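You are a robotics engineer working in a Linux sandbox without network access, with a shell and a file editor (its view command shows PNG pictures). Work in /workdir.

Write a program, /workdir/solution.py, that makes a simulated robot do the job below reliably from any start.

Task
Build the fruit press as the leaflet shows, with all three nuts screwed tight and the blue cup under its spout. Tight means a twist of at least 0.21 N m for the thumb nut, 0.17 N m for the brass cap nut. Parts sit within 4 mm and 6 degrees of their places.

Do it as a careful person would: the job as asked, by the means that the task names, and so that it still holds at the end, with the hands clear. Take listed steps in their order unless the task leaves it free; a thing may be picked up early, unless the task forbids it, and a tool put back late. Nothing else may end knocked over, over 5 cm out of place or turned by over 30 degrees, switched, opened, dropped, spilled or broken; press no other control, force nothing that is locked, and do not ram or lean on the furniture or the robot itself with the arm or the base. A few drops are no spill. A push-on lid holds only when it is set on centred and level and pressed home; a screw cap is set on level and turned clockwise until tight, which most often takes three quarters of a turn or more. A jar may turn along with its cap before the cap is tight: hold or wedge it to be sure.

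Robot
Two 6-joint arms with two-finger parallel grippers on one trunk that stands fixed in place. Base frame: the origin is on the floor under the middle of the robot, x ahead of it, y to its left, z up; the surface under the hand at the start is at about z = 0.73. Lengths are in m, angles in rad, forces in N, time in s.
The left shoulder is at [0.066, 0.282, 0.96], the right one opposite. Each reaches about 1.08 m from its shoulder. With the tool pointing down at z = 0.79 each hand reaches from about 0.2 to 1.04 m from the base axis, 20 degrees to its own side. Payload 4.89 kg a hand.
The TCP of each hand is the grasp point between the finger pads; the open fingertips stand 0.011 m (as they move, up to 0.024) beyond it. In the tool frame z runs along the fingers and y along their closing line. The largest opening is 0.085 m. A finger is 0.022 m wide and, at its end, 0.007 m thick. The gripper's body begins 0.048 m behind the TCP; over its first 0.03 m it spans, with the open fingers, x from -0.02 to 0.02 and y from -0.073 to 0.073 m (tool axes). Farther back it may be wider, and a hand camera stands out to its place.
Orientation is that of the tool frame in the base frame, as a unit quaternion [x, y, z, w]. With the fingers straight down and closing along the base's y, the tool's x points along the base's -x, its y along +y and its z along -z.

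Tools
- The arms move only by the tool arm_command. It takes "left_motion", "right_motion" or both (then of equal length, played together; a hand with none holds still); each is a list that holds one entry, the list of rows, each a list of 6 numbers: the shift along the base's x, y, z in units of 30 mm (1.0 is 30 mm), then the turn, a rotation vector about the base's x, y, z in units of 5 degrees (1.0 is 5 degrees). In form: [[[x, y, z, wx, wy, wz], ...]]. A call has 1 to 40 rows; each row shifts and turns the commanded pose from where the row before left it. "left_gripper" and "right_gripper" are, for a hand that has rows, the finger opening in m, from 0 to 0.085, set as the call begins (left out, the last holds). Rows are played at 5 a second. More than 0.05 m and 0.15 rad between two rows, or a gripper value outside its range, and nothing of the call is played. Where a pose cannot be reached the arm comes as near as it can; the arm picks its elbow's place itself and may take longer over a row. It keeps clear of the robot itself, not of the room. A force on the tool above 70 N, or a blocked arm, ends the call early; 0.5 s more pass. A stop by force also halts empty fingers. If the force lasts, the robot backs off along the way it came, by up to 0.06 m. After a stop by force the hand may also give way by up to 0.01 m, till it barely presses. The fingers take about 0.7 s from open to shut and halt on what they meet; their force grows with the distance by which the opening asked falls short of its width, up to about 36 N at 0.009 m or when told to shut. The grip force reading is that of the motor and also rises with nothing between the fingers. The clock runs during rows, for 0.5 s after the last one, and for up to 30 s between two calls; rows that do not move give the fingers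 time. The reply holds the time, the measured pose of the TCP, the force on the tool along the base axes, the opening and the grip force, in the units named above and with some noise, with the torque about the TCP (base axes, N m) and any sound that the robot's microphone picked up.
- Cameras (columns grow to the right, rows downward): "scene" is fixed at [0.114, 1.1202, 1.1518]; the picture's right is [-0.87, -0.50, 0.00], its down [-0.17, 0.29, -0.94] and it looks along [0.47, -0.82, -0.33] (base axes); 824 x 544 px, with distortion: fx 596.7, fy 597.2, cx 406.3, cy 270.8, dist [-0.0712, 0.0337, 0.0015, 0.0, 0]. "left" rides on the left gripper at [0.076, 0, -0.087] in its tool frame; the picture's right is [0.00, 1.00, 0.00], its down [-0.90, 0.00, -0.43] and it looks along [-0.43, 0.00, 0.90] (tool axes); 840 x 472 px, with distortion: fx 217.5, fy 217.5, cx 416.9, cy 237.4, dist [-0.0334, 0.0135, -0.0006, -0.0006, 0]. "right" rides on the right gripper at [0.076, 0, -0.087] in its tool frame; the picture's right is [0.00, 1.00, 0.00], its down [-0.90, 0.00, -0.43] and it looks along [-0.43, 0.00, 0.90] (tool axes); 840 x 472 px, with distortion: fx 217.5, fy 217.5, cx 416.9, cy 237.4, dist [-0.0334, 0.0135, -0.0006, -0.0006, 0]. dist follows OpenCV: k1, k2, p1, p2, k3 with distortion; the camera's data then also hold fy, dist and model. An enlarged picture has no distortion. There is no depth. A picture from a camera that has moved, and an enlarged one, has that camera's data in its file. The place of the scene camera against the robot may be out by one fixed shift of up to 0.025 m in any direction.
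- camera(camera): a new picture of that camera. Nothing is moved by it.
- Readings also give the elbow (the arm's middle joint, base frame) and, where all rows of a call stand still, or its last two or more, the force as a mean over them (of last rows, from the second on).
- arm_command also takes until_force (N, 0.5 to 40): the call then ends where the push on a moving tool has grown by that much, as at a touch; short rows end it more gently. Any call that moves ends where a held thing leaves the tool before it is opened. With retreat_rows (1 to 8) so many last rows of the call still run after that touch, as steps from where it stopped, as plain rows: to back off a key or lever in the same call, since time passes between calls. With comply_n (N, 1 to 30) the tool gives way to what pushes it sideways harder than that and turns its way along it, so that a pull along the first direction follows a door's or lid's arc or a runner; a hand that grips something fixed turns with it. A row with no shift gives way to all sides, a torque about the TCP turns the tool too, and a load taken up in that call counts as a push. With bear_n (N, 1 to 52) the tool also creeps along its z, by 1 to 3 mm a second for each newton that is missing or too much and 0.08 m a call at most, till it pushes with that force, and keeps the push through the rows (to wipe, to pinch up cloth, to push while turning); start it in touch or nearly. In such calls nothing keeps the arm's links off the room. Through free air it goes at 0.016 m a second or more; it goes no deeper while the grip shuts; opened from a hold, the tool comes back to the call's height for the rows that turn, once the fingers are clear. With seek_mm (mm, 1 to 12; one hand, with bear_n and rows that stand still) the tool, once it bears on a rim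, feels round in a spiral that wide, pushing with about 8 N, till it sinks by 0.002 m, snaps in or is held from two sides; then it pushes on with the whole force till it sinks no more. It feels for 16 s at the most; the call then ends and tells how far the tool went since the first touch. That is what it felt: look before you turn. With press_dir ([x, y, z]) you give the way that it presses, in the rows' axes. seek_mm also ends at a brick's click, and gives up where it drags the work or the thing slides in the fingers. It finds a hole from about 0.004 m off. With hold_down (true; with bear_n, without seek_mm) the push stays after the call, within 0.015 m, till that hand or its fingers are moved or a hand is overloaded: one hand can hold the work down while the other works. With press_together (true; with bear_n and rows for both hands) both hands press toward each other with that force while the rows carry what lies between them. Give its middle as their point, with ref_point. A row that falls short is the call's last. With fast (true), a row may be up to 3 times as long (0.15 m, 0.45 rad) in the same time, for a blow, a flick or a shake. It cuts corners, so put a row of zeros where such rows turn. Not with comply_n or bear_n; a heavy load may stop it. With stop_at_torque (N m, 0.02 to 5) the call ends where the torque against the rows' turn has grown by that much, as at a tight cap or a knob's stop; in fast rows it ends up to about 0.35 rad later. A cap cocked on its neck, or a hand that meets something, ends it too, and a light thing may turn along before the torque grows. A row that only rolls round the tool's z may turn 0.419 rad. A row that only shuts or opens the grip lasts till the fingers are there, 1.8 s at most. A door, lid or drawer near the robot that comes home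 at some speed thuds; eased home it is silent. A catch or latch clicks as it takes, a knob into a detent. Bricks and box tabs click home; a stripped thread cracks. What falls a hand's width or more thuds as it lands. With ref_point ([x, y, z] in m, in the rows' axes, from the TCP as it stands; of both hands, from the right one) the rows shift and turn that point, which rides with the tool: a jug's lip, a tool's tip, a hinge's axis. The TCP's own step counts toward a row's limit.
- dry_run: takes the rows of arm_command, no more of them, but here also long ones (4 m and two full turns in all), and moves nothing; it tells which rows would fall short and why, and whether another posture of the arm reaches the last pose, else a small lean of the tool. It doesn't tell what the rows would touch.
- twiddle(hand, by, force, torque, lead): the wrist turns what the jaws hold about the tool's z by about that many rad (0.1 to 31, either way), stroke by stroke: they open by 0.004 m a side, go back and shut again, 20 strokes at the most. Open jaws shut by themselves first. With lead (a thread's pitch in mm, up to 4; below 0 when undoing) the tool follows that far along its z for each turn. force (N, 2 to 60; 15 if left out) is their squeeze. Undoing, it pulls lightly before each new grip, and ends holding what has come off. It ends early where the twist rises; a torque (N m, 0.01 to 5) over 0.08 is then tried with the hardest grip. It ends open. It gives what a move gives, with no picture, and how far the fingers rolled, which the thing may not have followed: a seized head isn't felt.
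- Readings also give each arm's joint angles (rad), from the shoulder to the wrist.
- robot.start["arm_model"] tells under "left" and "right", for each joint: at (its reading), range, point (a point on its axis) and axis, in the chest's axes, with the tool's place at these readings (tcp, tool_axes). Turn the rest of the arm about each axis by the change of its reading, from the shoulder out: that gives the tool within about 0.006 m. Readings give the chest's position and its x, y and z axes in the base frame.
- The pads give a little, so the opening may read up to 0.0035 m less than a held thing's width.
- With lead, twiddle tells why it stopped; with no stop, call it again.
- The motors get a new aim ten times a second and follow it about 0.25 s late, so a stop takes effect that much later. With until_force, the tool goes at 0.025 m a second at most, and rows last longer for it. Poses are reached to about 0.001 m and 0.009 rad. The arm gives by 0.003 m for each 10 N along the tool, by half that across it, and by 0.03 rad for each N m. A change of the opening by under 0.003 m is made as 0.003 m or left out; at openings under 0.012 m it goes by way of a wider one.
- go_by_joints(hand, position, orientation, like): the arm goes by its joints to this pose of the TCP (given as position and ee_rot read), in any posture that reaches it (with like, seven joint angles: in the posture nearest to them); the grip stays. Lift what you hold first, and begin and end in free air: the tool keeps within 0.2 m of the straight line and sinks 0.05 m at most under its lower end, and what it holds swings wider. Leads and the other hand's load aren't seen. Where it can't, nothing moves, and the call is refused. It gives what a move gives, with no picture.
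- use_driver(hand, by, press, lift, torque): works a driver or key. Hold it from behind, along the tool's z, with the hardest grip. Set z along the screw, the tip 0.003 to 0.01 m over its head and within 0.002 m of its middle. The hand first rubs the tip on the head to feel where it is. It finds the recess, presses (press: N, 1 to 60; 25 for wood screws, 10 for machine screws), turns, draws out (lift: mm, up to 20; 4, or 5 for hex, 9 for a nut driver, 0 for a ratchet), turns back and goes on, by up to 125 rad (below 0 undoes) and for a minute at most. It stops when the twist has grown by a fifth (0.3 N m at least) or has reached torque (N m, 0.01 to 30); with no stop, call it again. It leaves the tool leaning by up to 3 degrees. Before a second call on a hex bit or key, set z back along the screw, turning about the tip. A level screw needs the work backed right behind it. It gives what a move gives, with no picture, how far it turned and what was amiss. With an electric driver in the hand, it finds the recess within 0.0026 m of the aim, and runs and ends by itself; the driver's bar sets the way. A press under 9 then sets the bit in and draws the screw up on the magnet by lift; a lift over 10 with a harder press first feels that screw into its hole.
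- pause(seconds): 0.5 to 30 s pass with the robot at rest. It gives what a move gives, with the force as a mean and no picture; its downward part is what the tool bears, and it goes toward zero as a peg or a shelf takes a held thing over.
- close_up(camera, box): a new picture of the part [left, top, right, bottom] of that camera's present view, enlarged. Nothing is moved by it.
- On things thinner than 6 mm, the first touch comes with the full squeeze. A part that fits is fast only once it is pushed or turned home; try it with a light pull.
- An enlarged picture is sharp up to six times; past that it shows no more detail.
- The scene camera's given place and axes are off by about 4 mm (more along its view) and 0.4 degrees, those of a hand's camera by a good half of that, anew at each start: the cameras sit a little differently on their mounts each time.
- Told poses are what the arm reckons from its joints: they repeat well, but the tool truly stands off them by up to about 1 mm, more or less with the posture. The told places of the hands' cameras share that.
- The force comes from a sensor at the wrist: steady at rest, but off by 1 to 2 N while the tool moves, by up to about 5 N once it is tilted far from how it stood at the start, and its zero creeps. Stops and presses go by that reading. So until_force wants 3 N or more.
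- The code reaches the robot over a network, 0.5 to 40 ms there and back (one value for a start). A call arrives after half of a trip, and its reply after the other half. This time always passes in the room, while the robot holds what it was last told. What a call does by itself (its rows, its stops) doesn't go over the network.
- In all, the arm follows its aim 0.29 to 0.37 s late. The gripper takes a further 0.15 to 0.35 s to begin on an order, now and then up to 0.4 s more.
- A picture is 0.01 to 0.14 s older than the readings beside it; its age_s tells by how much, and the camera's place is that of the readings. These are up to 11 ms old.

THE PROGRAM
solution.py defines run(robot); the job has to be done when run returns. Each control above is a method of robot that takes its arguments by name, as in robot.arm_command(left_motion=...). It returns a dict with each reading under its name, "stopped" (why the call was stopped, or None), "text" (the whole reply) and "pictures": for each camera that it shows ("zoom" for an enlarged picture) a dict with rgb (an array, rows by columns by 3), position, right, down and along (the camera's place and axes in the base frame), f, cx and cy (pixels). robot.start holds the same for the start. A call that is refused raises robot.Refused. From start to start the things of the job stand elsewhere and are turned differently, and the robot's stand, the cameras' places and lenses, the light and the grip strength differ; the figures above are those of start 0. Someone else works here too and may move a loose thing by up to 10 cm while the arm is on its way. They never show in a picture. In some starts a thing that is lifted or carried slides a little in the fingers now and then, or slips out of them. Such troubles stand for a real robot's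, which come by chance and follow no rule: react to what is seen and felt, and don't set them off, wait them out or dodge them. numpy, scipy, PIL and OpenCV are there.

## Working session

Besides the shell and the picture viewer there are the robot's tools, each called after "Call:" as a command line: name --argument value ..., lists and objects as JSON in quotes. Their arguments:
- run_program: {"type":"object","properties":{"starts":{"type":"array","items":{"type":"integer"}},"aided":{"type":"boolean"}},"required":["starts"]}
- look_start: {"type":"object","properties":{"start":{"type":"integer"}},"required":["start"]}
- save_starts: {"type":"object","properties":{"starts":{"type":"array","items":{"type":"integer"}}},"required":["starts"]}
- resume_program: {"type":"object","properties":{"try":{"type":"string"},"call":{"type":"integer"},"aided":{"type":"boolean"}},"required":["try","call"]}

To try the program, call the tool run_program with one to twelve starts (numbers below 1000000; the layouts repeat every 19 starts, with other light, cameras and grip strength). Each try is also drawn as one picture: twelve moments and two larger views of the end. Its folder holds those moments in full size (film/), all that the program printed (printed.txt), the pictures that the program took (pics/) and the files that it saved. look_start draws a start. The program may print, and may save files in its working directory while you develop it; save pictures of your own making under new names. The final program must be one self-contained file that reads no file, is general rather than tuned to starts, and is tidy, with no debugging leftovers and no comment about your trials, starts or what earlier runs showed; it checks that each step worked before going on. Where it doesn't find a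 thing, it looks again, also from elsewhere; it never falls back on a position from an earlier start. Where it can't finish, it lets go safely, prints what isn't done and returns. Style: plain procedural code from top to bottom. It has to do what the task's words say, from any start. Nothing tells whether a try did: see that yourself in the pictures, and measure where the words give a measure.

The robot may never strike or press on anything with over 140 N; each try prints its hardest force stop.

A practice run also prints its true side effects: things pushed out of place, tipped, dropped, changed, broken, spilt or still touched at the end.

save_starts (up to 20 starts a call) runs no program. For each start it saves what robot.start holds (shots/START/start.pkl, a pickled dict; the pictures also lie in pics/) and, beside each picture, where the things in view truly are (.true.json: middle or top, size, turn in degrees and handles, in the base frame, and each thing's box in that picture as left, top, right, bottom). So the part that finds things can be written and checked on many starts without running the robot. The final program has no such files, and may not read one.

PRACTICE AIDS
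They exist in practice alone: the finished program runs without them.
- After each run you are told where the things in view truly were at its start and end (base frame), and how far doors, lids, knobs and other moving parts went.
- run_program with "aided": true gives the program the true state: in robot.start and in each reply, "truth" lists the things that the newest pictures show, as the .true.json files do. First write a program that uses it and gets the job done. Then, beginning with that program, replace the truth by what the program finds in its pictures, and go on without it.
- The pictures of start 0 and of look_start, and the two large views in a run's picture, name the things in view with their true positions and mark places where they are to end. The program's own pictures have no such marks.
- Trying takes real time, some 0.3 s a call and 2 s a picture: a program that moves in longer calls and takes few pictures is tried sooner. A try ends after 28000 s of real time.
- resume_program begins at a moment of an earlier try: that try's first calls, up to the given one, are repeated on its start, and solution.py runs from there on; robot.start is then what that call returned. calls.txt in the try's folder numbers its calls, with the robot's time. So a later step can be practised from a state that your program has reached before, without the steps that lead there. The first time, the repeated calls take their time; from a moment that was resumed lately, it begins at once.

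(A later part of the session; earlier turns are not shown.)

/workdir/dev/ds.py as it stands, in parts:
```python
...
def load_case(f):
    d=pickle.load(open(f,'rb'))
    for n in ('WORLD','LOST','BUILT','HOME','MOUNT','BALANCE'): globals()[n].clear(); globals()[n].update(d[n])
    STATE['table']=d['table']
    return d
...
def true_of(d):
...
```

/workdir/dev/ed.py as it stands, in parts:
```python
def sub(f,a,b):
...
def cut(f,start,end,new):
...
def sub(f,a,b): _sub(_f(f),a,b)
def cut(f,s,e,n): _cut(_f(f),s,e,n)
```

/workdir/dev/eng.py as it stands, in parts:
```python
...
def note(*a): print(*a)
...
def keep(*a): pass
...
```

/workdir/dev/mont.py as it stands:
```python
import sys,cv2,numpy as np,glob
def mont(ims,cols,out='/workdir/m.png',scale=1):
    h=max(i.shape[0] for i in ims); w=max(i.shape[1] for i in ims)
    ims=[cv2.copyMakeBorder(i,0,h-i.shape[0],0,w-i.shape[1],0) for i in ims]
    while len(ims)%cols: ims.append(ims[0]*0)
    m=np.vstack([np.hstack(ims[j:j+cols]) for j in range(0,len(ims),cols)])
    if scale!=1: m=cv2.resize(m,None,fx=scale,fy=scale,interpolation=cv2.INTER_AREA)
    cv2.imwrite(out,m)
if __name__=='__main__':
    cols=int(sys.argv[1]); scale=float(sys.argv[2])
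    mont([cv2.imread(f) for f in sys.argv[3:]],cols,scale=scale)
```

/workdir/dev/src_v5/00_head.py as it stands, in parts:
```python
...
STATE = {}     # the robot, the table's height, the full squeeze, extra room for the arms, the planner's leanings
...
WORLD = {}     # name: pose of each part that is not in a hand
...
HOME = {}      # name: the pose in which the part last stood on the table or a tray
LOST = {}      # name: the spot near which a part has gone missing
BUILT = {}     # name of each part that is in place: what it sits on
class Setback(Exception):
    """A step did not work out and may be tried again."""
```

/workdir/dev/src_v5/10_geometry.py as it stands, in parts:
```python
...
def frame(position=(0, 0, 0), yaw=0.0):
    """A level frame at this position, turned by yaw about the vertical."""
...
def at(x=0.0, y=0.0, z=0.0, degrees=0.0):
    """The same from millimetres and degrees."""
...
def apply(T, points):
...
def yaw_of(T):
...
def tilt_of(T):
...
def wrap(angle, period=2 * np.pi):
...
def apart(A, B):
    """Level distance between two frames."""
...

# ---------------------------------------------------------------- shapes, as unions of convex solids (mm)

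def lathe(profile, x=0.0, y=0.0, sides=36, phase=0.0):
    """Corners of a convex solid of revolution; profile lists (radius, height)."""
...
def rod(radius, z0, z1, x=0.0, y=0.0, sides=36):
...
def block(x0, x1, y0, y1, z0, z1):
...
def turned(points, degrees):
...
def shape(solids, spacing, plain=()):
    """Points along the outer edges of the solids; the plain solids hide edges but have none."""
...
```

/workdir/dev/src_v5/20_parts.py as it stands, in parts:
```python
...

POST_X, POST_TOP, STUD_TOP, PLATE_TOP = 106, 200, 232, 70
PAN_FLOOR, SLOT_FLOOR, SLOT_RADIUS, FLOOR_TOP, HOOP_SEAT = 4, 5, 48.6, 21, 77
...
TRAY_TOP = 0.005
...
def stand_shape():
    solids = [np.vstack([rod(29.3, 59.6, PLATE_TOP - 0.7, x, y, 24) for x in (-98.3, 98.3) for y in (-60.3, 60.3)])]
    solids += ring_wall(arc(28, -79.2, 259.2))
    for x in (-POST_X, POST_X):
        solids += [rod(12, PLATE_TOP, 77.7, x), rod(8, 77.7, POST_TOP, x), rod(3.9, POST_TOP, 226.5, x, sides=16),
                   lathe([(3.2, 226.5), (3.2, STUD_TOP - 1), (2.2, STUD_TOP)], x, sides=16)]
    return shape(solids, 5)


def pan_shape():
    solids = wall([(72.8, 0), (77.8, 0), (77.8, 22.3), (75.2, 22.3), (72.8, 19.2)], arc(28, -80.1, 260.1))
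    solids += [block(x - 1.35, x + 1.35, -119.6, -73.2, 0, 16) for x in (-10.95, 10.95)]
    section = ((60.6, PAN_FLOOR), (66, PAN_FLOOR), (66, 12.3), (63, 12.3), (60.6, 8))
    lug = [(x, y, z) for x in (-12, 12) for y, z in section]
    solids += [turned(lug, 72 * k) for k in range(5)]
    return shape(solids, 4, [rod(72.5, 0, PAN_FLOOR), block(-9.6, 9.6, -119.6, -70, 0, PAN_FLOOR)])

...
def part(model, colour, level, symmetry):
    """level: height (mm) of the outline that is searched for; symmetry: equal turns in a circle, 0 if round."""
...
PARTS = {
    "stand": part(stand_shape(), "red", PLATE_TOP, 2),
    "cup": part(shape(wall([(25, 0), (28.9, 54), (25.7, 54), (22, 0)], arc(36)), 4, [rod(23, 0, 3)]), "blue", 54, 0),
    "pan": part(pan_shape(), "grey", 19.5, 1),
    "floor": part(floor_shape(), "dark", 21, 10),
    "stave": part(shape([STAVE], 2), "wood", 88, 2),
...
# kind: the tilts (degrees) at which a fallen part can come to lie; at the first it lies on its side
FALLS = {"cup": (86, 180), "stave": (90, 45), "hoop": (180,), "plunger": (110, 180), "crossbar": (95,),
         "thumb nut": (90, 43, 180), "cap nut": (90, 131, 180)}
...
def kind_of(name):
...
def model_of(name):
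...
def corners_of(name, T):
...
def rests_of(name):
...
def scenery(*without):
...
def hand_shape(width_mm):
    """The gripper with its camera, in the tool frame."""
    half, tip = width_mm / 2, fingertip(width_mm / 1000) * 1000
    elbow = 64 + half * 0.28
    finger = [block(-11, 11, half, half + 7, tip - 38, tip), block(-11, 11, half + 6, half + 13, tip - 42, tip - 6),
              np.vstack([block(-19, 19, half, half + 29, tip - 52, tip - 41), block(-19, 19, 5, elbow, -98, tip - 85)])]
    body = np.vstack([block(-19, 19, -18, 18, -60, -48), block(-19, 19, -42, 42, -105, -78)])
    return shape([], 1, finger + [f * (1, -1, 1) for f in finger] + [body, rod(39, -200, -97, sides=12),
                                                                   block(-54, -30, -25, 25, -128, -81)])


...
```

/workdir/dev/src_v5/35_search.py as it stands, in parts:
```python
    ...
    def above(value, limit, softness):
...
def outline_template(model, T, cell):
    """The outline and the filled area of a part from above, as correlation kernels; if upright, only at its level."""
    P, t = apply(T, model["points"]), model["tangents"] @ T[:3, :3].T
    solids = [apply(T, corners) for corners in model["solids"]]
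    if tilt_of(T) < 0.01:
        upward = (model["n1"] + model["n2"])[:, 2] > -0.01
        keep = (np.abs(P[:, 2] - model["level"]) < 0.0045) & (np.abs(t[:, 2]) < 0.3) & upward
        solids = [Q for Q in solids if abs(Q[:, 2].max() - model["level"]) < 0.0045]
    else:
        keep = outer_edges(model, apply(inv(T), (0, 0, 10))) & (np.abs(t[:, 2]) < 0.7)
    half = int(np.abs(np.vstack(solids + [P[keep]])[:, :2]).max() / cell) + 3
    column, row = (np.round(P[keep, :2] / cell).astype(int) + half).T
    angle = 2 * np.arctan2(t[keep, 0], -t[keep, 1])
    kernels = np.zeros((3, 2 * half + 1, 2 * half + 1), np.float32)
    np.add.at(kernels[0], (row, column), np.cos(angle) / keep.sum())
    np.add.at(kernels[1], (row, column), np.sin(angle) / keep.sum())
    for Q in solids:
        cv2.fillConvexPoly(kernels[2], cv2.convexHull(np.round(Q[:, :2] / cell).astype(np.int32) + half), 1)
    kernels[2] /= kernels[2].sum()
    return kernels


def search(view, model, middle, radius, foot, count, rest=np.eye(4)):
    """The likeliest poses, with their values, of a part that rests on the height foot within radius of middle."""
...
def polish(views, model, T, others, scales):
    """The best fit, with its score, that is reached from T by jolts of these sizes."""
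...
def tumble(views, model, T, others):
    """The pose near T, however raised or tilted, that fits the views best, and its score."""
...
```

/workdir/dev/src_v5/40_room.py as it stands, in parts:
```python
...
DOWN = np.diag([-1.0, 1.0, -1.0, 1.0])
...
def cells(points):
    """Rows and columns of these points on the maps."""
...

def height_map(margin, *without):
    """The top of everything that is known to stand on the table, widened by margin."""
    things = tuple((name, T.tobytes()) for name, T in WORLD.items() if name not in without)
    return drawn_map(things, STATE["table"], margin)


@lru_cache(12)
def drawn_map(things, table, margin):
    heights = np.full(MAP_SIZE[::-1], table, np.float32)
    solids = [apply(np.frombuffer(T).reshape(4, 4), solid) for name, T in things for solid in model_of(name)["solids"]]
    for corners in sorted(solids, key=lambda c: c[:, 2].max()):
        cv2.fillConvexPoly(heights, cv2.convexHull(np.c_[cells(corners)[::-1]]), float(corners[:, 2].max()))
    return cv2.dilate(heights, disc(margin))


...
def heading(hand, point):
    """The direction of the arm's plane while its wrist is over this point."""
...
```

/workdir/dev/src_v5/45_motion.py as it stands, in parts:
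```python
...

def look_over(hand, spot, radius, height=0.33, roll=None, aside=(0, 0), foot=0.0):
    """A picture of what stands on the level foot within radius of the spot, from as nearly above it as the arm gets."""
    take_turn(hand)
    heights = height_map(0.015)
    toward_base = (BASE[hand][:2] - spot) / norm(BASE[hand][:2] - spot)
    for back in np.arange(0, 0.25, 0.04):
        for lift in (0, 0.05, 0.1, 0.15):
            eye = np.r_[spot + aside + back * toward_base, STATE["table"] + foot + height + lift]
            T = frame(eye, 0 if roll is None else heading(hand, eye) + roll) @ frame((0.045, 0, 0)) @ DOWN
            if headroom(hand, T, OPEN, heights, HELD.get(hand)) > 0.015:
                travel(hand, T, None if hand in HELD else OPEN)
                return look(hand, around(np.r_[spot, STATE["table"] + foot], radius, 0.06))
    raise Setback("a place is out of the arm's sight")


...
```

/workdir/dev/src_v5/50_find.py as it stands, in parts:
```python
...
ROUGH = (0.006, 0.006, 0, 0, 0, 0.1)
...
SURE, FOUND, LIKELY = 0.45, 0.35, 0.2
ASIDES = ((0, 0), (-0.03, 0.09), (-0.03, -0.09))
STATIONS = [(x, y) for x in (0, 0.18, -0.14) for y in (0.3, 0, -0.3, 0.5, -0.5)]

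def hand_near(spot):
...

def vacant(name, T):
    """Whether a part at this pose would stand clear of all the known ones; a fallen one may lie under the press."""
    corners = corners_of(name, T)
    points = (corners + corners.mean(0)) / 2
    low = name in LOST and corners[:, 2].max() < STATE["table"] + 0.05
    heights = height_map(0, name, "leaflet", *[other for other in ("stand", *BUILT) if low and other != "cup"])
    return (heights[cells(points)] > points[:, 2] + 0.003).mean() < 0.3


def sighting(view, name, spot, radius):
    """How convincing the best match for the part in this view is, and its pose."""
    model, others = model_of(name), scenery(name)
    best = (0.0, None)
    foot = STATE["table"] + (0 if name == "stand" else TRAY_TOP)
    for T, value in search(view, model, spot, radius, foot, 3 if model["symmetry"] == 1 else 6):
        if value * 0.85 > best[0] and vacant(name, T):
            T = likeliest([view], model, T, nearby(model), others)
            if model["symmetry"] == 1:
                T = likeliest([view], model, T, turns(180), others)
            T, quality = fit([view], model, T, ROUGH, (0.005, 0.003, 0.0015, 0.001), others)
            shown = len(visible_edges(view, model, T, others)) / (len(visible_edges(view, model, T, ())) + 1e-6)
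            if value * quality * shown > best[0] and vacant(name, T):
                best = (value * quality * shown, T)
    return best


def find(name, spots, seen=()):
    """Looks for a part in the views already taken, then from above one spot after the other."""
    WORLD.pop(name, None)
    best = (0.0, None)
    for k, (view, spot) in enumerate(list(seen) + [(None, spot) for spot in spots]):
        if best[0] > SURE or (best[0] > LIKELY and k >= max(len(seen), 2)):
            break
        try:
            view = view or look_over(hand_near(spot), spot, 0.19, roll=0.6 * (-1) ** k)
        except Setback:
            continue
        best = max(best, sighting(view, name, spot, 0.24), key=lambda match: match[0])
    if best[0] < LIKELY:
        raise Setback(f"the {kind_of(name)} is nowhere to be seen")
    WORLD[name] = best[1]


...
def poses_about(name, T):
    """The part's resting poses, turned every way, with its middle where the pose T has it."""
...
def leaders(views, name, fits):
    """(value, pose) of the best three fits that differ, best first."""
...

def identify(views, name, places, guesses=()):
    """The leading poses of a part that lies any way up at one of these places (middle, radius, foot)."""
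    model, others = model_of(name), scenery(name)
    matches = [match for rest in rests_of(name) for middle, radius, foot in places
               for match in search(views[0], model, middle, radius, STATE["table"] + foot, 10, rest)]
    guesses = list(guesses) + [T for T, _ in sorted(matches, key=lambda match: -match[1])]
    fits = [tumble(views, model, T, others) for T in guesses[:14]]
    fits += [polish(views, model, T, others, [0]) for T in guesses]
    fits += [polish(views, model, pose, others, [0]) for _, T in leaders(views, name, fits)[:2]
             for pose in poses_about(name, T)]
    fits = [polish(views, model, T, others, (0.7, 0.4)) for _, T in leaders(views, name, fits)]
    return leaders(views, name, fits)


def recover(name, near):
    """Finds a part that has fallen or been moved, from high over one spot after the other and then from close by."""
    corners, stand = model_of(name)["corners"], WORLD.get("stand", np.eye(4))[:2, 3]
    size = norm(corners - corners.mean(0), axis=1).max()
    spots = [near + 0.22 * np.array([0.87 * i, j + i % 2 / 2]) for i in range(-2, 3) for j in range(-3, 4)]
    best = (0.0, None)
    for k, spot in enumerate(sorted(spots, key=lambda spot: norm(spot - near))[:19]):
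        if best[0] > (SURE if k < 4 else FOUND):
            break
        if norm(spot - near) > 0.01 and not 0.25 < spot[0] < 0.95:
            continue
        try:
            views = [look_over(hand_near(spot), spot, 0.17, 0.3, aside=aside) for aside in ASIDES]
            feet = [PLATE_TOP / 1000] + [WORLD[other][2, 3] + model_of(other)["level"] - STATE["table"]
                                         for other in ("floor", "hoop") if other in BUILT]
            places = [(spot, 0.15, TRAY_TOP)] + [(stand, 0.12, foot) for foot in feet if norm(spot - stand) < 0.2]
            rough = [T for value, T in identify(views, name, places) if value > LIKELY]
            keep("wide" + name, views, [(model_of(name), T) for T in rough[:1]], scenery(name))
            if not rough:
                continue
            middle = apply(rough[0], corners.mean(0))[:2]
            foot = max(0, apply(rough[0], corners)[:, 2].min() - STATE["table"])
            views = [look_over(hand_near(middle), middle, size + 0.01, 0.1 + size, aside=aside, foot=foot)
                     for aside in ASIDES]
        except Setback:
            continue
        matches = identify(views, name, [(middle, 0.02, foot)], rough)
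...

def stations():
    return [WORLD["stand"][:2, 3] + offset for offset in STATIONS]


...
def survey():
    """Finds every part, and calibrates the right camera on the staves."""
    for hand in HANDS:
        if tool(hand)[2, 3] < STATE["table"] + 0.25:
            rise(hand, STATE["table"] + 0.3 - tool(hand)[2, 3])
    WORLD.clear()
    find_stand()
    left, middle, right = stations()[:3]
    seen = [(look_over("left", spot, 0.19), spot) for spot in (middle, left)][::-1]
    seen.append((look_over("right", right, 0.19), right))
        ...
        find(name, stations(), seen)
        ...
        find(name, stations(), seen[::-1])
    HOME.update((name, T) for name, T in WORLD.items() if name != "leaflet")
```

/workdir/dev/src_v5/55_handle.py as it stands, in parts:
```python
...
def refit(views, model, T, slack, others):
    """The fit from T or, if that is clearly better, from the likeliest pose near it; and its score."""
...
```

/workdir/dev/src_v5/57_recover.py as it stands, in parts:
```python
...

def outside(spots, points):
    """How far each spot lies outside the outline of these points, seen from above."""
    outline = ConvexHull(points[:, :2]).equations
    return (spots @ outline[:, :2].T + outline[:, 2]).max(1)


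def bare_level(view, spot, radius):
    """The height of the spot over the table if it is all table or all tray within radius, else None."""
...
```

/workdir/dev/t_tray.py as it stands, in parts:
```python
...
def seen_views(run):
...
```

View /workdir/m.png

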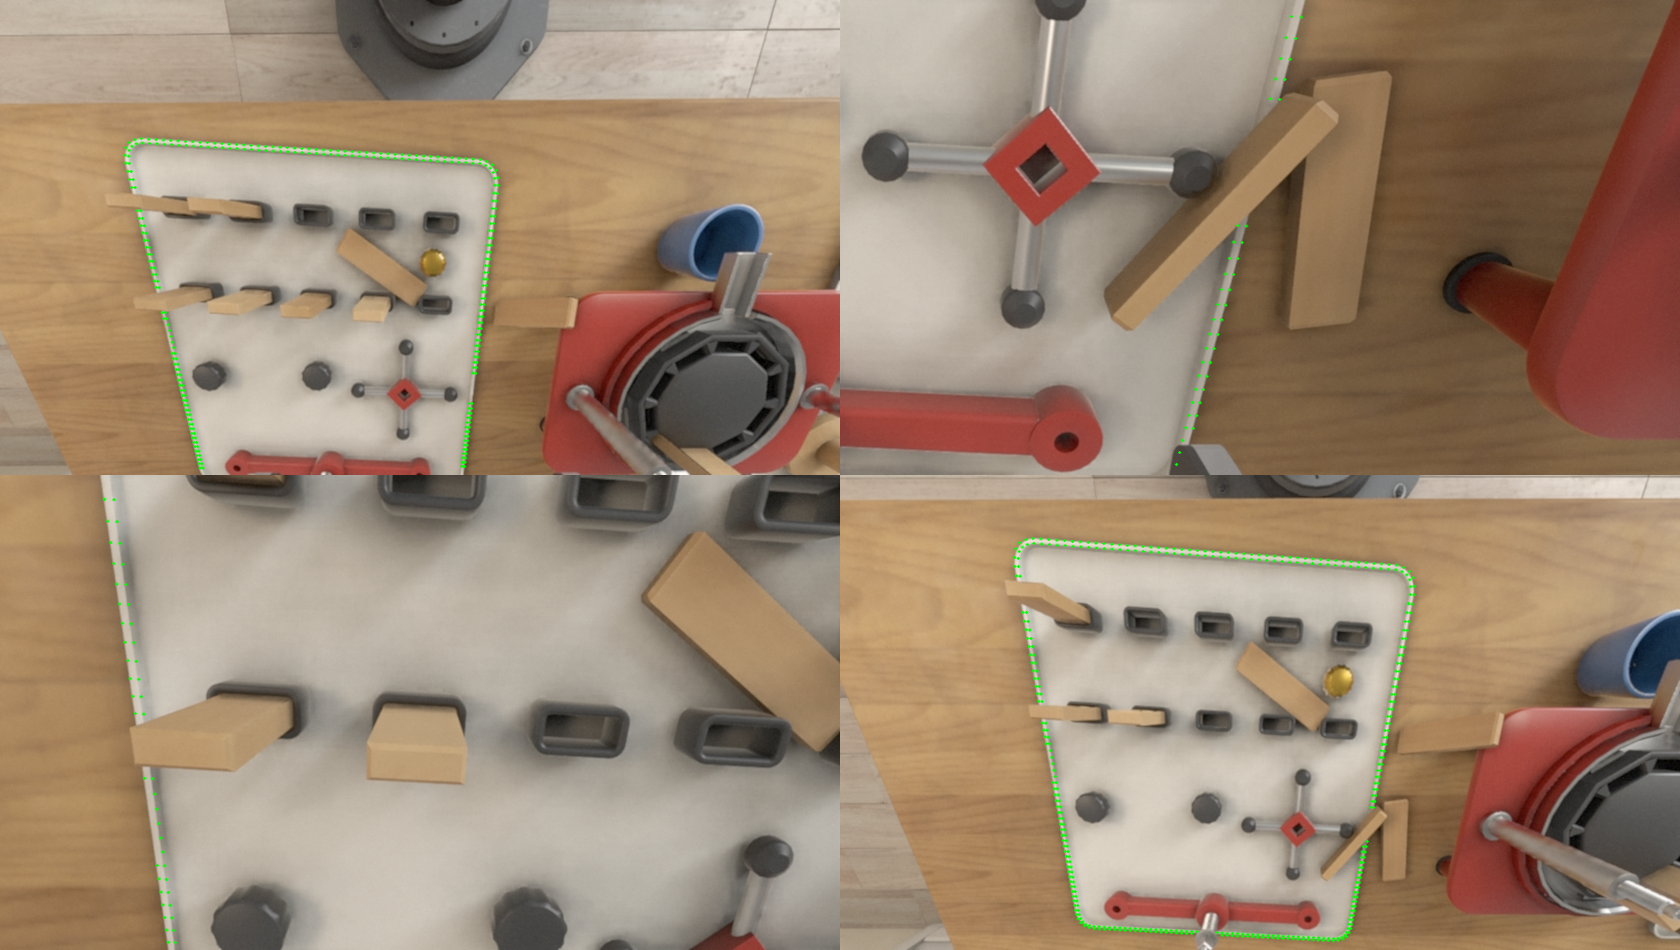

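```bash
cd /workdir && cp -r src dev/src_v6_before && cat dev/ed.py && cd dev && python - <<'E'
from ed import *
sub('20_parts','''                   lathe([(3.2, 226.5), (3.2, STUD_TOP - 1), (2.2, STUD_TOP)], x, sides=16)]
    return shape(solids, 5)
''','''                   lathe([(3.2, 226.5), (3.2, STUD_TOP - 1), (2.2, STUD_TOP)], x, sides=16)]
    return shape(solids, 5, [rod(13, 0, UNDERSIDE - 2, x, y, 12) for x in (-100.5, 100.5) for y in (-65.5, 65.5)])


def tray_shape():
    section = np.array([(r, 0, z) for r in (12, 15) for z in (0, 9)], float)
    bends = ((145, 161, 0), (-145, 161, 0), (-145, -161, 0), (145, -161, 0))
    sections = [turned(section, 90 * k + a) + bend for k, bend in enumerate(bends) for a in (0, 45, 90)]
    return shape([np.vstack(pair) for pair in zip(sections, np.roll(sections, 1, 0))], 6,
                 [block(-155, 155, -171, 171, 0, 1000 * TRAY_TOP)])
''')
sub('20_parts','POST_X, POST_TOP, STUD_TOP, PLATE_TOP = 106, 200, 232, 70','POST_X, POST_TOP, STUD_TOP, PLATE_TOP, UNDERSIDE = 106, 200, 232, 70, 59.6')
sub('20_parts','rod(29.3, 59.6, PLATE_TOP - 0.7, x, y, 24) for x in (-98.3, 98.3) for y in (-60.3, 60.3)])]','rod(29.3, UNDERSIDE, PLATE_TOP - 0.7, x, y, 24)\n                         for x in (-98.3, 98.3) for y in (-60.3, 60.3)])]')
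sub('20_parts','''    "cup": part(shape(wall''','''    "tray": part(tray_shape(), "grey", 9, 2),
    "cup": part(shape(wall''')
sub('20_parts','block(-11, 11, half + 6, half + 13, tip - 42, tip - 6)','block(-8.5, 8.5, half + 6, half + 13, tip - 42, tip - 6)')
sub('40_room','''def height_map(margin, *without):
    """The top of everything that is known to stand on the table, widened by margin."""
    things = tuple((name, T.tobytes()) for name, T in WORLD.items() if name not in without)
    return drawn_map(things, STATE["table"], margin)
''','''def height_map(margin, *without, ground=False):
    """The top of everything that is known, widened by margin; with ground, only of what reaches down to the table."""
    things = tuple((name, T.tobytes()) for name, T in WORLD.items() if name not in without)
    return drawn_map(things, STATE["table"], margin, ground)
''')
sub('40_room','def drawn_map(things, table, margin):','def drawn_map(things, table, margin, ground):')
sub('40_room','''        cv2.fillConvexPoly(heights, cv2.convexHull(np.c_[cells(corners)[::-1]]), float(corners[:, 2].max()))
''','''        if not ground or corners[:, 2].min() < table + 0.05:
            cv2.fillConvexPoly(heights, cv2.convexHull(np.c_[cells(corners)[::-1]]), float(corners[:, 2].max()))
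''')
E
cat > t_tray4.py <<'E'
from t_tray import *
import time
for run in sys.argv[1:]:
    run=run.split('/')[-1]
    try: vs=seen_views(run)
    except Exception as e: print(run,'--'); continue
    s=run; st=stations()
    for v,spot,ref in ((vs[1],st[0],HOME['pan']),(vs[2],st[2],HOME['holder 2'])):
        t0=time.time()
        for T,val in search(v,PARTS['tray'],spot,0.24,STATE['table'],2):
            T,q=refit([v],PARTS['tray'],T,ROUGH,scenery())
            r=inv(ref)@T
            s+=' | %.2f q%.2f (%.0f %.0f %.1f)'%(val,q,*(r[:2,3]*1000),np.degrees(wrap(yaw_of(r),np.pi)))
        s+=' %.0fs  |'%(time.time()-t0)
    print(s,flush=True)
E
(python t_tray4.py ../runs/044_* > /tmp/a.txt & python t_tray4.py ../runs/053_* > /tmp/b.txt; wait); cat /tmp/a.txt /tmp/b.txt
```

```text
def sub(f,a,b):
    f='/workdir/'+f; s=open(f).read(); assert s.count(a)==1,(f,s.count(a),a); open(f,'w').write(s.replace(a,b))
def cut(f,start,end,new):
    f='/workdir/'+f; s=open(f).read(); i=s.index(start); j=s.index(end,i+1) if end else len(s); open(f,'w').write(s[:i]+new+s[j:])
import glob as _g
_sub,_cut=sub,cut
def _f(f): return f if '/' in f else 'src/'+_g.glob('/workdir/src/'+f+'*')[0].split('/')[-1]
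def sub(f,a,b): _sub(_f(f),a,b)
def cut(f,s,e,n): _cut(_f(f),s,e,n)
044_start57 | 1.01 q0.74 (68 -88 -0.4) | 0.50 q0.56 (68 -29 -0.4) 6s  | | 1.04 q0.71 (-0 -56 -0.0) | 0.61 q0.46 (-0 -13 0.0) 6s  |
044_start59 | 0.88 q0.73 (65 -91 -1.8) | 0.56 q0.57 (67 -30 -1.8) 5s  | | 0.98 q0.68 (-0 -56 0.0) | 0.68 q0.37 (-0 -135 0.0) 5s  |
044_start60 | 1.07 q0.73 (66 -89 -1.2) | 0.50 q0.34 (146 -91 -1.2) 6s  | | 1.00 q0.73 (-0 -57 0.0) | 0.69 q0.49 (-0 -120 -0.0) 6s  |
044_start62 | 0.94 q0.71 (65 -89 -1.7) | 0.60 q0.57 (67 -33 -1.7) 5s  | | 0.91 q0.70 (-0 -56 -0.0) | 0.62 q0.44 (-0 -102 0.0) 5s  |
044_start63 | 1.00 q0.68 (66 -89 -1.5) | 0.52 q0.48 (68 -19 -1.5) 5s  | | 0.97 q0.73 (-0 -56 -0.0) | 0.60 q0.45 (-0 -103 -0.0) 6s  |
044_start65 | 1.08 q0.69 (66 -89 -1.2) | 0.51 q0.51 (67 -33 -1.3) 6s  | | 0.99 q0.72 (-0 -56 -0.0) | 0.61 q0.33 (-0 -123 -0.0) 6s  |
044_start66 | 1.05 q0.69 (66 -89 -1.3) | 0.52 q0.50 (68 -21 -1.3) 6s  | | 0.99 q0.69 (0 -57 -0.0) | 0.65 q0.33 (0 -119 -0.0) 6s  |
044_start68 5s  | | 0.83 q0.62 (1 -59 0.1) | 0.56 q0.24 (-14 -114 -90.0) 5s  |
044_start69 | 1.05 q0.74 (66 -89 -1.3) | 0.61 q0.56 (67 -27 -1.3) 5s  | | 1.01 q0.66 (-0 -56 0.0) | 0.68 q0.30 (-0 -119 0.0) 5s  |
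044_start71 | 1.03 q0.79 (68 -88 -0.3) | 0.54 q0.41 (134 -88 -0.3) 5s  | | 0.88 q0.67 (0 -56 0.0) | 0.69 q0.52 (0 -107 0.0) 6s  |
044_start73 | 1.07 q0.67 (67 -87 -0.3) | 0.51 q0.41 (67 -136 -0.3) 6s  | | 1.04 q0.69 (-1 -57 -0.0) | 0.61 q0.49 (-1 -17 -0.0) 5s  |
044_start77 | 1.07 q0.72 (66 -89 -1.2) | 0.53 q0.55 (68 9 -1.2) 5s  | | 0.87 q0.64 (-1 -57 0.0) | 0.63 q0.60 (-1 -20 0.0) 5s  |
053_start80 | 1.00 q0.73 (66 -90 -1.4) | 0.69 q0.52 (67 -28 -1.4) 6s  | | 1.00 q0.70 (-1 -57 -0.0) | 0.68 q0.35 (-1 -114 0.0) 6s  |
053_start82 | 0.97 q0.68 (68 -88 -0.2) | 0.50 q0.49 (68 -21 -0.2) 6s  | | 0.92 q0.66 (0 -56 -0.0) | 0.64 q0.60 (0 -19 0.0) 5s  |
053_start83 | 0.97 q0.77 (66 -89 -1.5) | 0.62 q0.57 (67 -37 -1.5) 6s  | | 1.00 q0.75 (-1 -57 0.0) | 0.65 q0.39 (-0 -137 0.1) 6s  |
053_start86 | 1.09 q0.75 (68 -88 -0.3) | 0.58 q0.38 (67 -149 -0.4) 5s  | | 1.02 q0.78 (-1 -56 -0.0) | 0.60 q0.39 (-1 -5 -0.0) 5s  |
053_start88 | 1.09 q0.74 (67 -88 -0.4) | 0.58 q0.53 (68 -22 -0.4) 5s  | | 0.98 q0.71 (-0 -57 0.0) | 0.63 q0.39 (-0 -119 -0.0) 6s  |
053_start89 | 0.42 q0.32 (52 -22 88.0) | 0.42 q0.65 (66 -90 -1.7) 5s  | | 0.52 q0.72 (10 -54 -0.2) | 0.39 q0.38 (-7 -111 89.5) 6s  |
053_start90 5s  | | 0.56 q0.38 (2 -13 0.1) | 0.46 q0.65 (2 -57 0.2) 5s  |
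053_start91 | 0.89 q0.76 (68 -89 -0.4) | 0.53 q0.56 (68 -4 -0.3) 5s  | | 1.00 q0.71 (-1 -56 -0.0) | 0.71 q0.35 (-1 -119 -0.0) 5s  |
053_start92 | 1.07 q0.71 (68 -88 -0.3) | 0.51 q0.45 (67 -135 -0.3) 5s  | | 1.04 q0.69 (0 -56 0.0) | 0.58 q0.49 (0 -17 -0.0) 5s  |
053_start93 | 1.03 q0.74 (66 -89 -1.3) | 0.57 q0.53 (67 -31 -1.3) 5s  | | 1.00 q0.71 (-0 -56 0.0) | 0.63 q0.45 (-0 -119 -0.0) 6s  |
```

```bash
cd /workdir && for r in 044_start68 053_start89 053_start90 053_start82; do echo $r $(head -60 runs/$r/calls.txt | awk '{printf "%s", ($4=="close_up")?"c":"."}'); done; diff -r src dev/src_v6_before | grep -c '^[<>]'; cat dev/t_fall.py dev/t_sim.py
```

```text
044_start68 ..c.c......cc.cc.cc.cc.cc..c.c..c..cc.cc.cc.cc..c..c.c......
053_start89 ..c.c......cc.cc.cc.cc.cc..c.c..c..cc.cc.cc.cc..c..c.c.....c
053_start90 ..c.c......cc.cc.cc.cc.cc..c.c..c..cc.cc.cc.cc..c.c...c..c..
053_start82 .......cc.cc.cc.cc.cc..c.c..c..cc.cc.cc.cc..c..c.c.....c....
29
"""kinematic rehearsal of set_upright from realistic states. usage: t_fall.py kind seed0 count"""
import sys; args=sys.argv[1:]; sys.argv=['',0,0]
from t_sim import *
import t_sim
kind=args[0]; RUNS=sorted(glob.glob('/workdir/runs/037_*'))
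STEP={'stave':12,'thumb nut':17,'cap nut':19,'plunger':14,'cup':0,'crossbar':15}[kind]
TRUE={}
def recover(name,near):
    T=TRUE['T']; t=np.degrees(tilt_of(T))
    if kind!='stave':
        yaw=np.arctan2(T[0,2],-T[1,2]); c=corners_of(name,T); foot=frame(np.r_[c.mean(0)[:2],c[:,2].min()],yaw)
        T=foot if t<25 else foot@resting(name,FALLS[kind][0])[0] if abs(t-FALLS[kind][0])<20 else T
    WORLD[name]=T
_lose=G['lose']
def lose(name):
    TRUE['T']=shifted(WORLD[name],*TRUE.pop('shift',(0,0,0))); _lose(name)
def note(*a):
    if a[0]=='== move': LOG.append(' %s%s'%(a[2][0],a[5].round().astype(int)))
    if a[0]=='== push': LOG.append(' push%s/%.0f'%(a[5][:2].round(),a[6])); TRUE['shift']=a[5]/1000
    if a[0]=='SETBACK': LOG.append('!%s!'%a[1])
def level_at(p):
    x,y,_=apply(inv(RK),np.r_[p,0]); return max(abs(x)-0.16,abs(y-0.09)-0.175)
def top_view(view,middle,z,radius,cell):
    st=np.arange(-int(radius/cell),int(radius/cell)+1)*cell; x,y=np.meshgrid(middle[0]+st,middle[1]+st)
    P=apply(inv(RK),np.stack([x,y,x*0],-1)); tray=np.maximum(np.abs(P[...,0])-0.16,np.abs(P[...,1]-0.09)-0.175)<0
    return np.where(tray[...,None],(200.,200,200),(180.,130,70)).astype(np.float32),x,y,None
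def bare_level(view,spot,radius):
    d=level_at(spot); return TRAY_TOP if d<-radius else 0.0 if d>radius else None
def grasp(hand,name,goal):
    CUR['grip']=inv(WORLD[name])@goal; _grasp(hand,name,goal)
_grasp=G['grasp']; _call=t_sim.call
def call(control,**a):
    r=_call(control,**a); h='left' if 'left_motion' in a else 'right'
    if h+'_gripper' in a: READINGS[h+'_width']=max(a[h+'_gripper'],widths_of(CUR['name'],CUR['grip'])[1]) if 'grip' in CUR else a[h+'_gripper']
    return r
G.update(recover=recover,lose=lose,note=note,top_view=top_view,bare_level=bare_level,grasp=grasp,call=call)
for seed in range(int(args[1]),int(args[1])+int(args[2])):
    rng=np.random.default_rng(seed); t0=time.time()
    while True:
        run=RUNS[rng.integers(len(RUNS))]
        if os.path.exists(run+'/state%02d.pkl'%STEP): break
    restore(run.split('/')[-1],STEP); STATE.update(robot=Rb,roll=0,leftward=2); LOG.clear(); CUR.clear()
    for h in HANDS:
        AIM[h]=pointing_down(h,BASE[h]+(0.34,0.24*SIDE[h],0.18)); put(h,AIM[h]); READINGS[h+'_width']=0.085
    RK=WORLD['holder 0']@at(112,35)
    if apply(inv(RK),HOME['crossbar'][:3,3])[1]<0: RK=RK@at(degrees=180)
    name=[n for n in WORLD if kind_of(n)==kind and n not in BUILT][0]; del WORLD[name]
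    for _ in range(999):
        home=HOME['stave %d'%rng.integers(10)] if kind=='stave' else HOME[name]
        p=home[:2,3]+(WORLD['stand'][:2,3]-home[:2,3])*rng.uniform(0,0.7)+rng.normal(size=2)*0.04
        d=level_at(p); R=rests_of(name)[1:]; T=frame(np.r_[p,STATE['table']+TRAY_TOP*(d<0)],rng.uniform(0,6.3))@R[rng.integers(len(R))]
        P=apply(T,model_of(name)['points']); ds=[level_at(q[:2]) for q in P[::5]]
        under=outside(P[:,:2],corners_of('stand',WORLD['stand']))<0
        if (max(ds)<-0.004 or min(ds)>0) and under.mean()<0.55*(kind=='stave')+1e-9 and (height_map(0.001)[cells(P[~under])]<STATE['table']+0.001).all() and apply(inv(RK),T[:3,3])[1]>-0.1: break
    WORLD[name]=T; ok=False
    try:
        for _ in range(5):
            set_upright(name)
            if not fallen(name): ok=True; break
    except Setback as e: LOG.append('!%s!'%e)
    sys.stdout.write('%s %d %s t%.0f h%.0f %s u%.1f room%.0f: %s %.0fs\n'%('OK ' if ok else 'BAD',seed,run[-2:],np.degrees(tilt_of(T)),np.ptp(P[:,2])*1000,'tray' if d<0 else 'table',under.mean(),1000*room_at(name,P).mean(),''.join(LOG),time.time()-t0)); sys.stdout.flush()
"""kinematic rehearsal: true poses, no pictures. usage: t_sim.py first_step seeds layouts..."""
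from t_plan import *
import time
class Rb:
    class Refused(Exception): pass
LOG=[]; CUR={}
def note(*a):
    if a[0] in('SETBACK',): LOG.append('!%s!'%a[1])
    if a[0]=='==': LOG.append(a[2][0] if a[1][:5]=='stave' else ' %s:%s '%(a[1][:3],a[2][0]))
    if a[0]=='  spot': LOG.append('(relay)')
import eng, t_plan
G=eng.__dict__
def put(h,T):
    READINGS[h+'_position']=T[:3,3].copy(); READINGS[h+'_ee_rot']=Rotation.from_matrix(T[:3,:3]).as_quat(); READINGS[h+'_wrist_force']=[0,0,0]
def call(control,**a):
    h='left' if 'left_motion' in a else 'right'; T=tool(h); CUR['rows']=CUR.get('rows',0)+len(a[h+'_motion'][0])
    for r in np.array(a[h+'_motion'][0])*np.repeat([0.03,np.radians(5)],3):
        T=frame(T[:3,3])@twist(r)@frame(-T[:3,3])@T
        if arm_points(h,T) is None and 'x' not in LOG[-1:]: LOG.append('x')
    put(h,T)
    if h+'_gripper' in a:
        w=a[h+'_gripper']; READINGS[h+'_width']=max(w,widths_of(CUR['name'])[1]) if 'name' in CUR else w
    return {'stopped':None}
def measure(hand,name,T,stops):
    CUR['name']=name
    for stop in stops:
        if norm(stop-AIM[hand])>0.01: travel(hand,stop,widths_of(name)[0])
    WORLD[name]=T; return T
def lower(hand,T,entry):
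    glide(hand,T@inv(HELD[hand][1])); return 0
def bare_level(view,spot,radius):
    x,y,_=apply(inv(rack_of()),np.r_[spot,0]); d=max(abs(x)-0.16,abs(y-0.09)-0.175)
    if y<-0.125+radius: LOG.append('OFFTABLE')
    return TRAY_TOP if d<-radius else 0.0 if d>radius else None
G.update(refit=lambda v,m,T,*a:(T,0.5),note=note,call=call,measure=measure,lower=lower,measure_hold=lambda h:None,sight_support=lambda *a:None,twiddle=lambda *a:'torque asked',look=lambda *a:None,bare_level=bare_level,print=lambda *a,**k:None)
import os
if os.environ.get('V'):
    _route=G['route']
    def route(hand,start,goal,width,load=None,**k):
        r=_route(hand,start,goal,width,load,**k)
        if r is None and sys._getframe(1).f_code.co_name=='travel':
            h=height_map(0.018); line=poses_between(hand,start,goal)
            sys.stdout.write('NOROUTE %s %s -> %s by %s\n'%(hand,start[:3,3].round(3),goal[:3,3].round(3),sys._getframe(2).f_code.co_name))
            for T in line:
                zs=[z for z in np.arange(0.74,1.4,0.01) if arm_points(hand,shifted(T,dz=z-T[2,3])) is not None]
                ok=[z for z in zs if headroom(hand,shifted(T,dz=z-T[2,3]),width,h,load)>0.015]
                sys.stdout.write('%.2f/%.2f '%(min(ok,default=0),max(zs,default=0)))
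            sys.stdout.write('\n')
        return r
    G['route']=route
    _ho=G['hand_over']
    def hand_over(name,*a):
        sys.stdout.write('HO %s %s\n'%(name,[(n,(apply(inv(rack_of()),WORLD[n][:3,3])[:2]*1000).round()) for n in SMALL[1:] if n not in BUILT])); return _ho(name,*a)
    G['hand_over']=hand_over
first=int(sys.argv[1])
for i in map(int,sys.argv[3:]):
  for seed in range(int(sys.argv[2])):
    t0=time.time()
    if not layout(i): break
    STATE.update(robot=Rb,roll=0,leftward=2,wary=0.0); LOG.clear(); CUR.clear(); HELD.clear(); LOST.clear()
    rng=np.random.default_rng(seed*100+i); R=rack_of()
    for n in SMALL[2:]: del WORLD[n]
    for n in SMALL[2:]:
        while True:
            T=R@at(rng.uniform(-150,170),rng.uniform(-10,185))
            if height_map(0.024)[cells(T[None,:3,3])][0]<0.731 and np.abs(apply(inv(WORLD['handwheel']),T[:3,3])[:2]).max()>0.08: WORLD[n]=HOME[n]=T; break
    for h in HANDS:
        AIM[h]=pointing_down(h,BASE[h]+(0.34,0.24*SIDE[h],0.18)); put(h,AIM[h]); READINGS[h+'_width']=0.085
    for k,step in enumerate(leaflet_steps()):
        if k<first:
            n=[n for n in WORLD if kind_of(n)==step[0] and n not in BUILT][0]; WORLD[n]=WORLD[step[1]]@step[2]; BUILT[n]=step[1]
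        elif not persist(install,*step): LOG.append('GIVEUP'); break
    else:
        LOG.append(' cup %s'%persist(check_cup))
        for h in HANDS: withdraw(h)
    sys.stdout.write('%d.%d %s rows %d %.0fs\n'%(i,seed,''.join(x for j,x in enumerate(LOG) if len(x)<3 or x not in LOG[j-1:j] or x[0]!='!'),CUR.get('rows',0),time.time()-t0)); sys.stdout.flush()
```

```bash
cd /workdir/dev && python - <<'E'
from ed import *
sub('20_parts','"stave": (90, 45)','"stave": (90, 60, 30)')
sub('35_search','''    """The outline and the filled area of a part from above, as correlation kernels; if upright, only at its level."""''',
'''    """The outline and the filled area of a part from above, as correlation kernels.

    Of an upright part only the outline at its level counts; of a fallen one every direction counts alike."""''')
sub('35_search','''    kernels = np.zeros((3, 2 * half + 1, 2 * half + 1), np.float32)
    np.add.at(kernels[0], (row, column), np.cos(angle) / keep.sum())
    np.add.at(kernels[1], (row, column), np.sin(angle) / keep.sum())
''','''    weights = 1 / np.exp(3 * (tilt_of(T) >= 0.01) * np.cos(angle - angle[:, None])).sum(1)
    kernels = np.zeros((3, 2 * half + 1, 2 * half + 1), np.float32)
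    np.add.at(kernels[0], (row, column), np.cos(angle) * weights / weights.sum())
    np.add.at(kernels[1], (row, column), np.sin(angle) * weights / weights.sum())
''')
sub('45_motion','def look_over(hand, spot, radius, height=0.33, roll=None, aside=(0, 0), foot=0.0):','def look_over(hand, spot, radius, height=0.33, yaw=0.0, aside=(0, 0), foot=0.0):')
sub('45_motion','T = frame(eye, 0 if roll is None else heading(hand, eye) + roll) @ frame((0.045, 0, 0)) @ DOWN','T = frame(eye, yaw) @ frame((0.045, 0, 0)) @ DOWN')
sub('50_find','roll=0.6 * (-1) ** k','yaw=0.6 * (-1) ** k')
sub('50_find','''ASIDES = ((0, 0), (-0.03, 0.09), (-0.03, -0.09))
''','')
cut('50_find','def vacant(','def sighting(','''def vacant(name, T):
    """Whether a part at this pose would stand clear of all the known ones; a fallen one may lie under the press."""
    if kind_of(name) == "tray":
        return all(apart(T, WORLD[other]) > 0.3 for other in WORLD if kind_of(other) == "tray")
    corners = corners_of(name, T)
    points = (corners + corners.mean(0)) / 2
    heights = height_map(0, name, "leaflet", ground=name in LOST and lies_low(name, T))
    return (heights[cells(points)] > points[:, 2] + 0.003).mean() < 0.3


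''')
sub('50_find','''def vacant(name, T):''','''def lies_low(name, T):
    """Whether the part is lower than the underside of the stand's plate."""
    return corners_of(name, T)[:, 2].max() < STATE["table"] + UNDERSIDE / 1000


def vacant(name, T):''')
sub('50_find','foot = STATE["table"] + (0 if name == "stand" else TRAY_TOP)','foot = STATE["table"] + (0 if kind_of(name) in ("stand", "tray") else TRAY_TOP)')
cut('50_find','def identify(','def stations(','''def identify(views, name, places, guesses=()):
    """The leading poses of a part that lies any way up at one of these places (middle, radius, foot)."""
    model, others = model_of(name), scenery(name)
    middle = model["corners"].mean(0)
    matches = [match for view, rest, (spot, radius, foot) in product(views, rests_of(name), places)
               for match in search(view, model, spot, radius, STATE["table"] + foot, 8, rest)]
    guesses, seeds = list(guesses) + [T for T, _ in sorted(matches, key=lambda match: -match[1])], []
    for T in guesses:
        if len(seeds) < 30 and all(norm((T - seed)[:3] @ np.r_[middle, 1]) + 0.03 * norm((T - seed)[:3, 2]) > 0.012
                                   for seed in seeds):
            seeds.append(T)
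    fits = [tumble(views, model, T, others) for T in seeds]
    fits += [polish(views, model, T, others, [0]) for T in guesses[:250]]
    fits += [polish(views, model, pose, others, [0]) for _, T in leaders(views, name, fits)[:2]
             for pose in poses_about(name, T)]
    fits = [polish(views, model, T, others, (0.7, 0.4)) for _, T in leaders(views, name, fits)]
    return leaders(views, name, fits)


def views_of(spot, radius, height, foot=0.0, out=0.0):
    """Three pictures of a spot from different places: round about it, or so far out from the press as to see under it."""
    asides, yaw = ((0, 0), (-0.03, 0.09), (-0.03, -0.09)), 0.0
    if out:
        away = np.arctan2(*(spot - WORLD["stand"][:2, 3])[::-1])
        asides = apply(frame(yaw=away), [(out - 0.06, 0, 0), (out, 0.07, 0), (out, -0.07, 0)])[:, :2]
        yaw = wrap(away + np.pi / 2, np.pi)
    return [look_over(hand_near(spot), spot, radius, height, yaw, aside, foot) for aside in asides]


def look_for(name, spot, under):
    """The best match (value, pose) round the spot, or under the press there, after a second look from close by."""
    corners, stand = model_of(name)["corners"], WORLD.get("stand", np.eye(4))
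    size = norm(corners - corners.mean(0), axis=1).max()
    views = views_of(spot, 0.11, 0.14, out=0.21) if under else views_of(spot, 0.17, 0.3)
    places = [(spot, 0.15, TRAY_TOP)]
    if not under and norm(spot - stand[:2, 3]) < 0.2:
        places += [(stand[:2, 3], 0.12, PLATE_TOP / 1000)]
        places += [(stand[:2, 3], 0.07, WORLD[other][2, 3] + model_of(other)["level"] - STATE["table"])
                   for other in ("floor", "hoop") if other in BUILT]
    rough = [T for value, T in identify(views, name, places) if value > LIKELY]
    keep("wide" + name, views, [(model_of(name), T) for T in rough[:1]], scenery(name))
    if not rough:
        return 0.0, None
    middle = apply(rough[0], corners.mean(0))[:2]
    foot = max(0, apply(rough[0], corners)[:, 2].min() - STATE["table"])
    gap = outside(middle[None], corners_of("stand", stand))[0]
    out = min(0.21, 0.12 - 2 * min(gap, 0)) if gap < 0.035 and lies_low(name, rough[0]) else 0
    views = views_of(middle, size + 0.01, 0.1 + size, foot, out)
    matches = identify(views, name, [(middle, 0.02, foot)], rough)
    keep("close" + name, views, [(model_of(name), matches[0][1])], scenery(name))
    note("  identified", name, *["%.2f t%.0f" % (q, np.degrees(tilt_of(T))) for q, T in matches[:6]], (middle, foot, rough, views))
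    return matches[0]


def recover(name, near):
    """Finds a part that has fallen or been moved, at one spot after the other. A stave needs the best evidence."""
    spots = [near + 0.22 * np.array([0.87 * i, j + i % 2 / 2]) for i in range(-2, 3) for j in range(-3, 4)]
    spots = [(spot, False) for spot in sorted(spots, key=lambda spot: norm(spot - near))[:19]
             if norm(spot - near) < 0.01 or 0.25 < spot[0] < 0.95]
    if name != "stand" and any(lies_low(name, frame((0, 0, STATE["table"])) @ rest) for rest in rests_of(name)):
        edges = apply(WORLD["stand"], [(0.09, 0, 0), (-0.09, 0, 0), (0, 0.05, 0), (0, -0.05, 0)])[:, :2]
        spots[4:4] = [(spot, True) for spot in sorted(edges, key=lambda spot: norm(spot - near))]
    best, enough = (0.0, None), SURE if kind_of(name) == "stave" else FOUND
    for k, (spot, under) in enumerate(spots):
        try:
            best = max(best, look_for(name, spot, under), key=lambda match: match[0])
        except Setback as setback:
            print(f"Setback: {setback}.")
        if best[0] > (SURE if k < 3 else enough):
            WORLD[name] = best[1]
            return
    raise Setback(f"the {kind_of(name)} is nowhere to be seen")


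''')
sub('50_find','''    HOME.update((name, T) for name, T in WORLD.items() if name != "leaflet")''','''    HOME.update((name, T) for name, T in WORLD.items() if name != "leaflet")
    find("tray 0", stations(), seen)
    find("tray 1", stations(), seen[::-1])''')
cut('57_recover','def outside(','def bare_level(','')
sub('10_geometry','''# ---------------------------------------------------------------- shapes''','''def outside(spots, points):
    """How far each spot lies outside the outline of these points, seen from above."""
    outline = ConvexHull(points[:, :2]).equations
    return (spots[:, :2] @ outline[:, :2].T + outline[:, 2]).max(1)


# ---------------------------------------------------------------- shapes''')
E
cat >> eng.py <<'E'
def add_trays():
    if 'tray 1' in WORLD: return
    R=WORLD['holder 2']@at(y=35); R=frame(np.r_[R[:2,3],STATE['table']],yaw_of(R))
    WORLD['tray 1']=R@at(y=91.3*np.sign(apply(inv(R),HOME['crossbar'][:3,3])[1]))
    P=HOME['pan']; WORLD['tray 0']=frame(np.r_[P[:2,3],STATE['table']],yaw_of(P))@at(67,-88.5,0,-0.8)
E
sed -i "s/    STATE\['table'\]=d\['table'\]/    STATE['table']=d['table']; add_trays()/" ds.py
cat > t_id2.py <<'E'
from ds import *
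import time
for f in sys.argv[1:]:
    d=load_case('/workdir/runs/053_start%s/id%04d.pkl'%(f.split('/')[0],int(f.split('/')[1]))); ts=true_of(d); t0=time.time(); name=d['name']
    res=identify(d['views'],name,d['places'],d['guesses'])
    print(f,name,'old %.2f'%d['res'][0][0],' | '.join('%.2f t%.0f off%.0f'%(q,np.degrees(tilt_of(T)),1000*min(norm(corners_of(name,T).mean(0)-t['centre']) for t in ts)) for q,T in res),'%.0fs'%(time.time()-t0),flush=True)
E
(python t_id2.py 80/185 82/192 86/293 89/278 92/406 > /tmp/a.txt 2>&1 & python t_id2.py 82/204 90/138 90/164 91/249 86/125  > /tmp/b.txt 2>&1; wait); cat /tmp/a.txt /tmp/b.txt; cat t_lean.py | head -20
```

```text
Still running in the background as job /tmp/bash_jobs.1000/7644e51f2317 (pid 16814).
```

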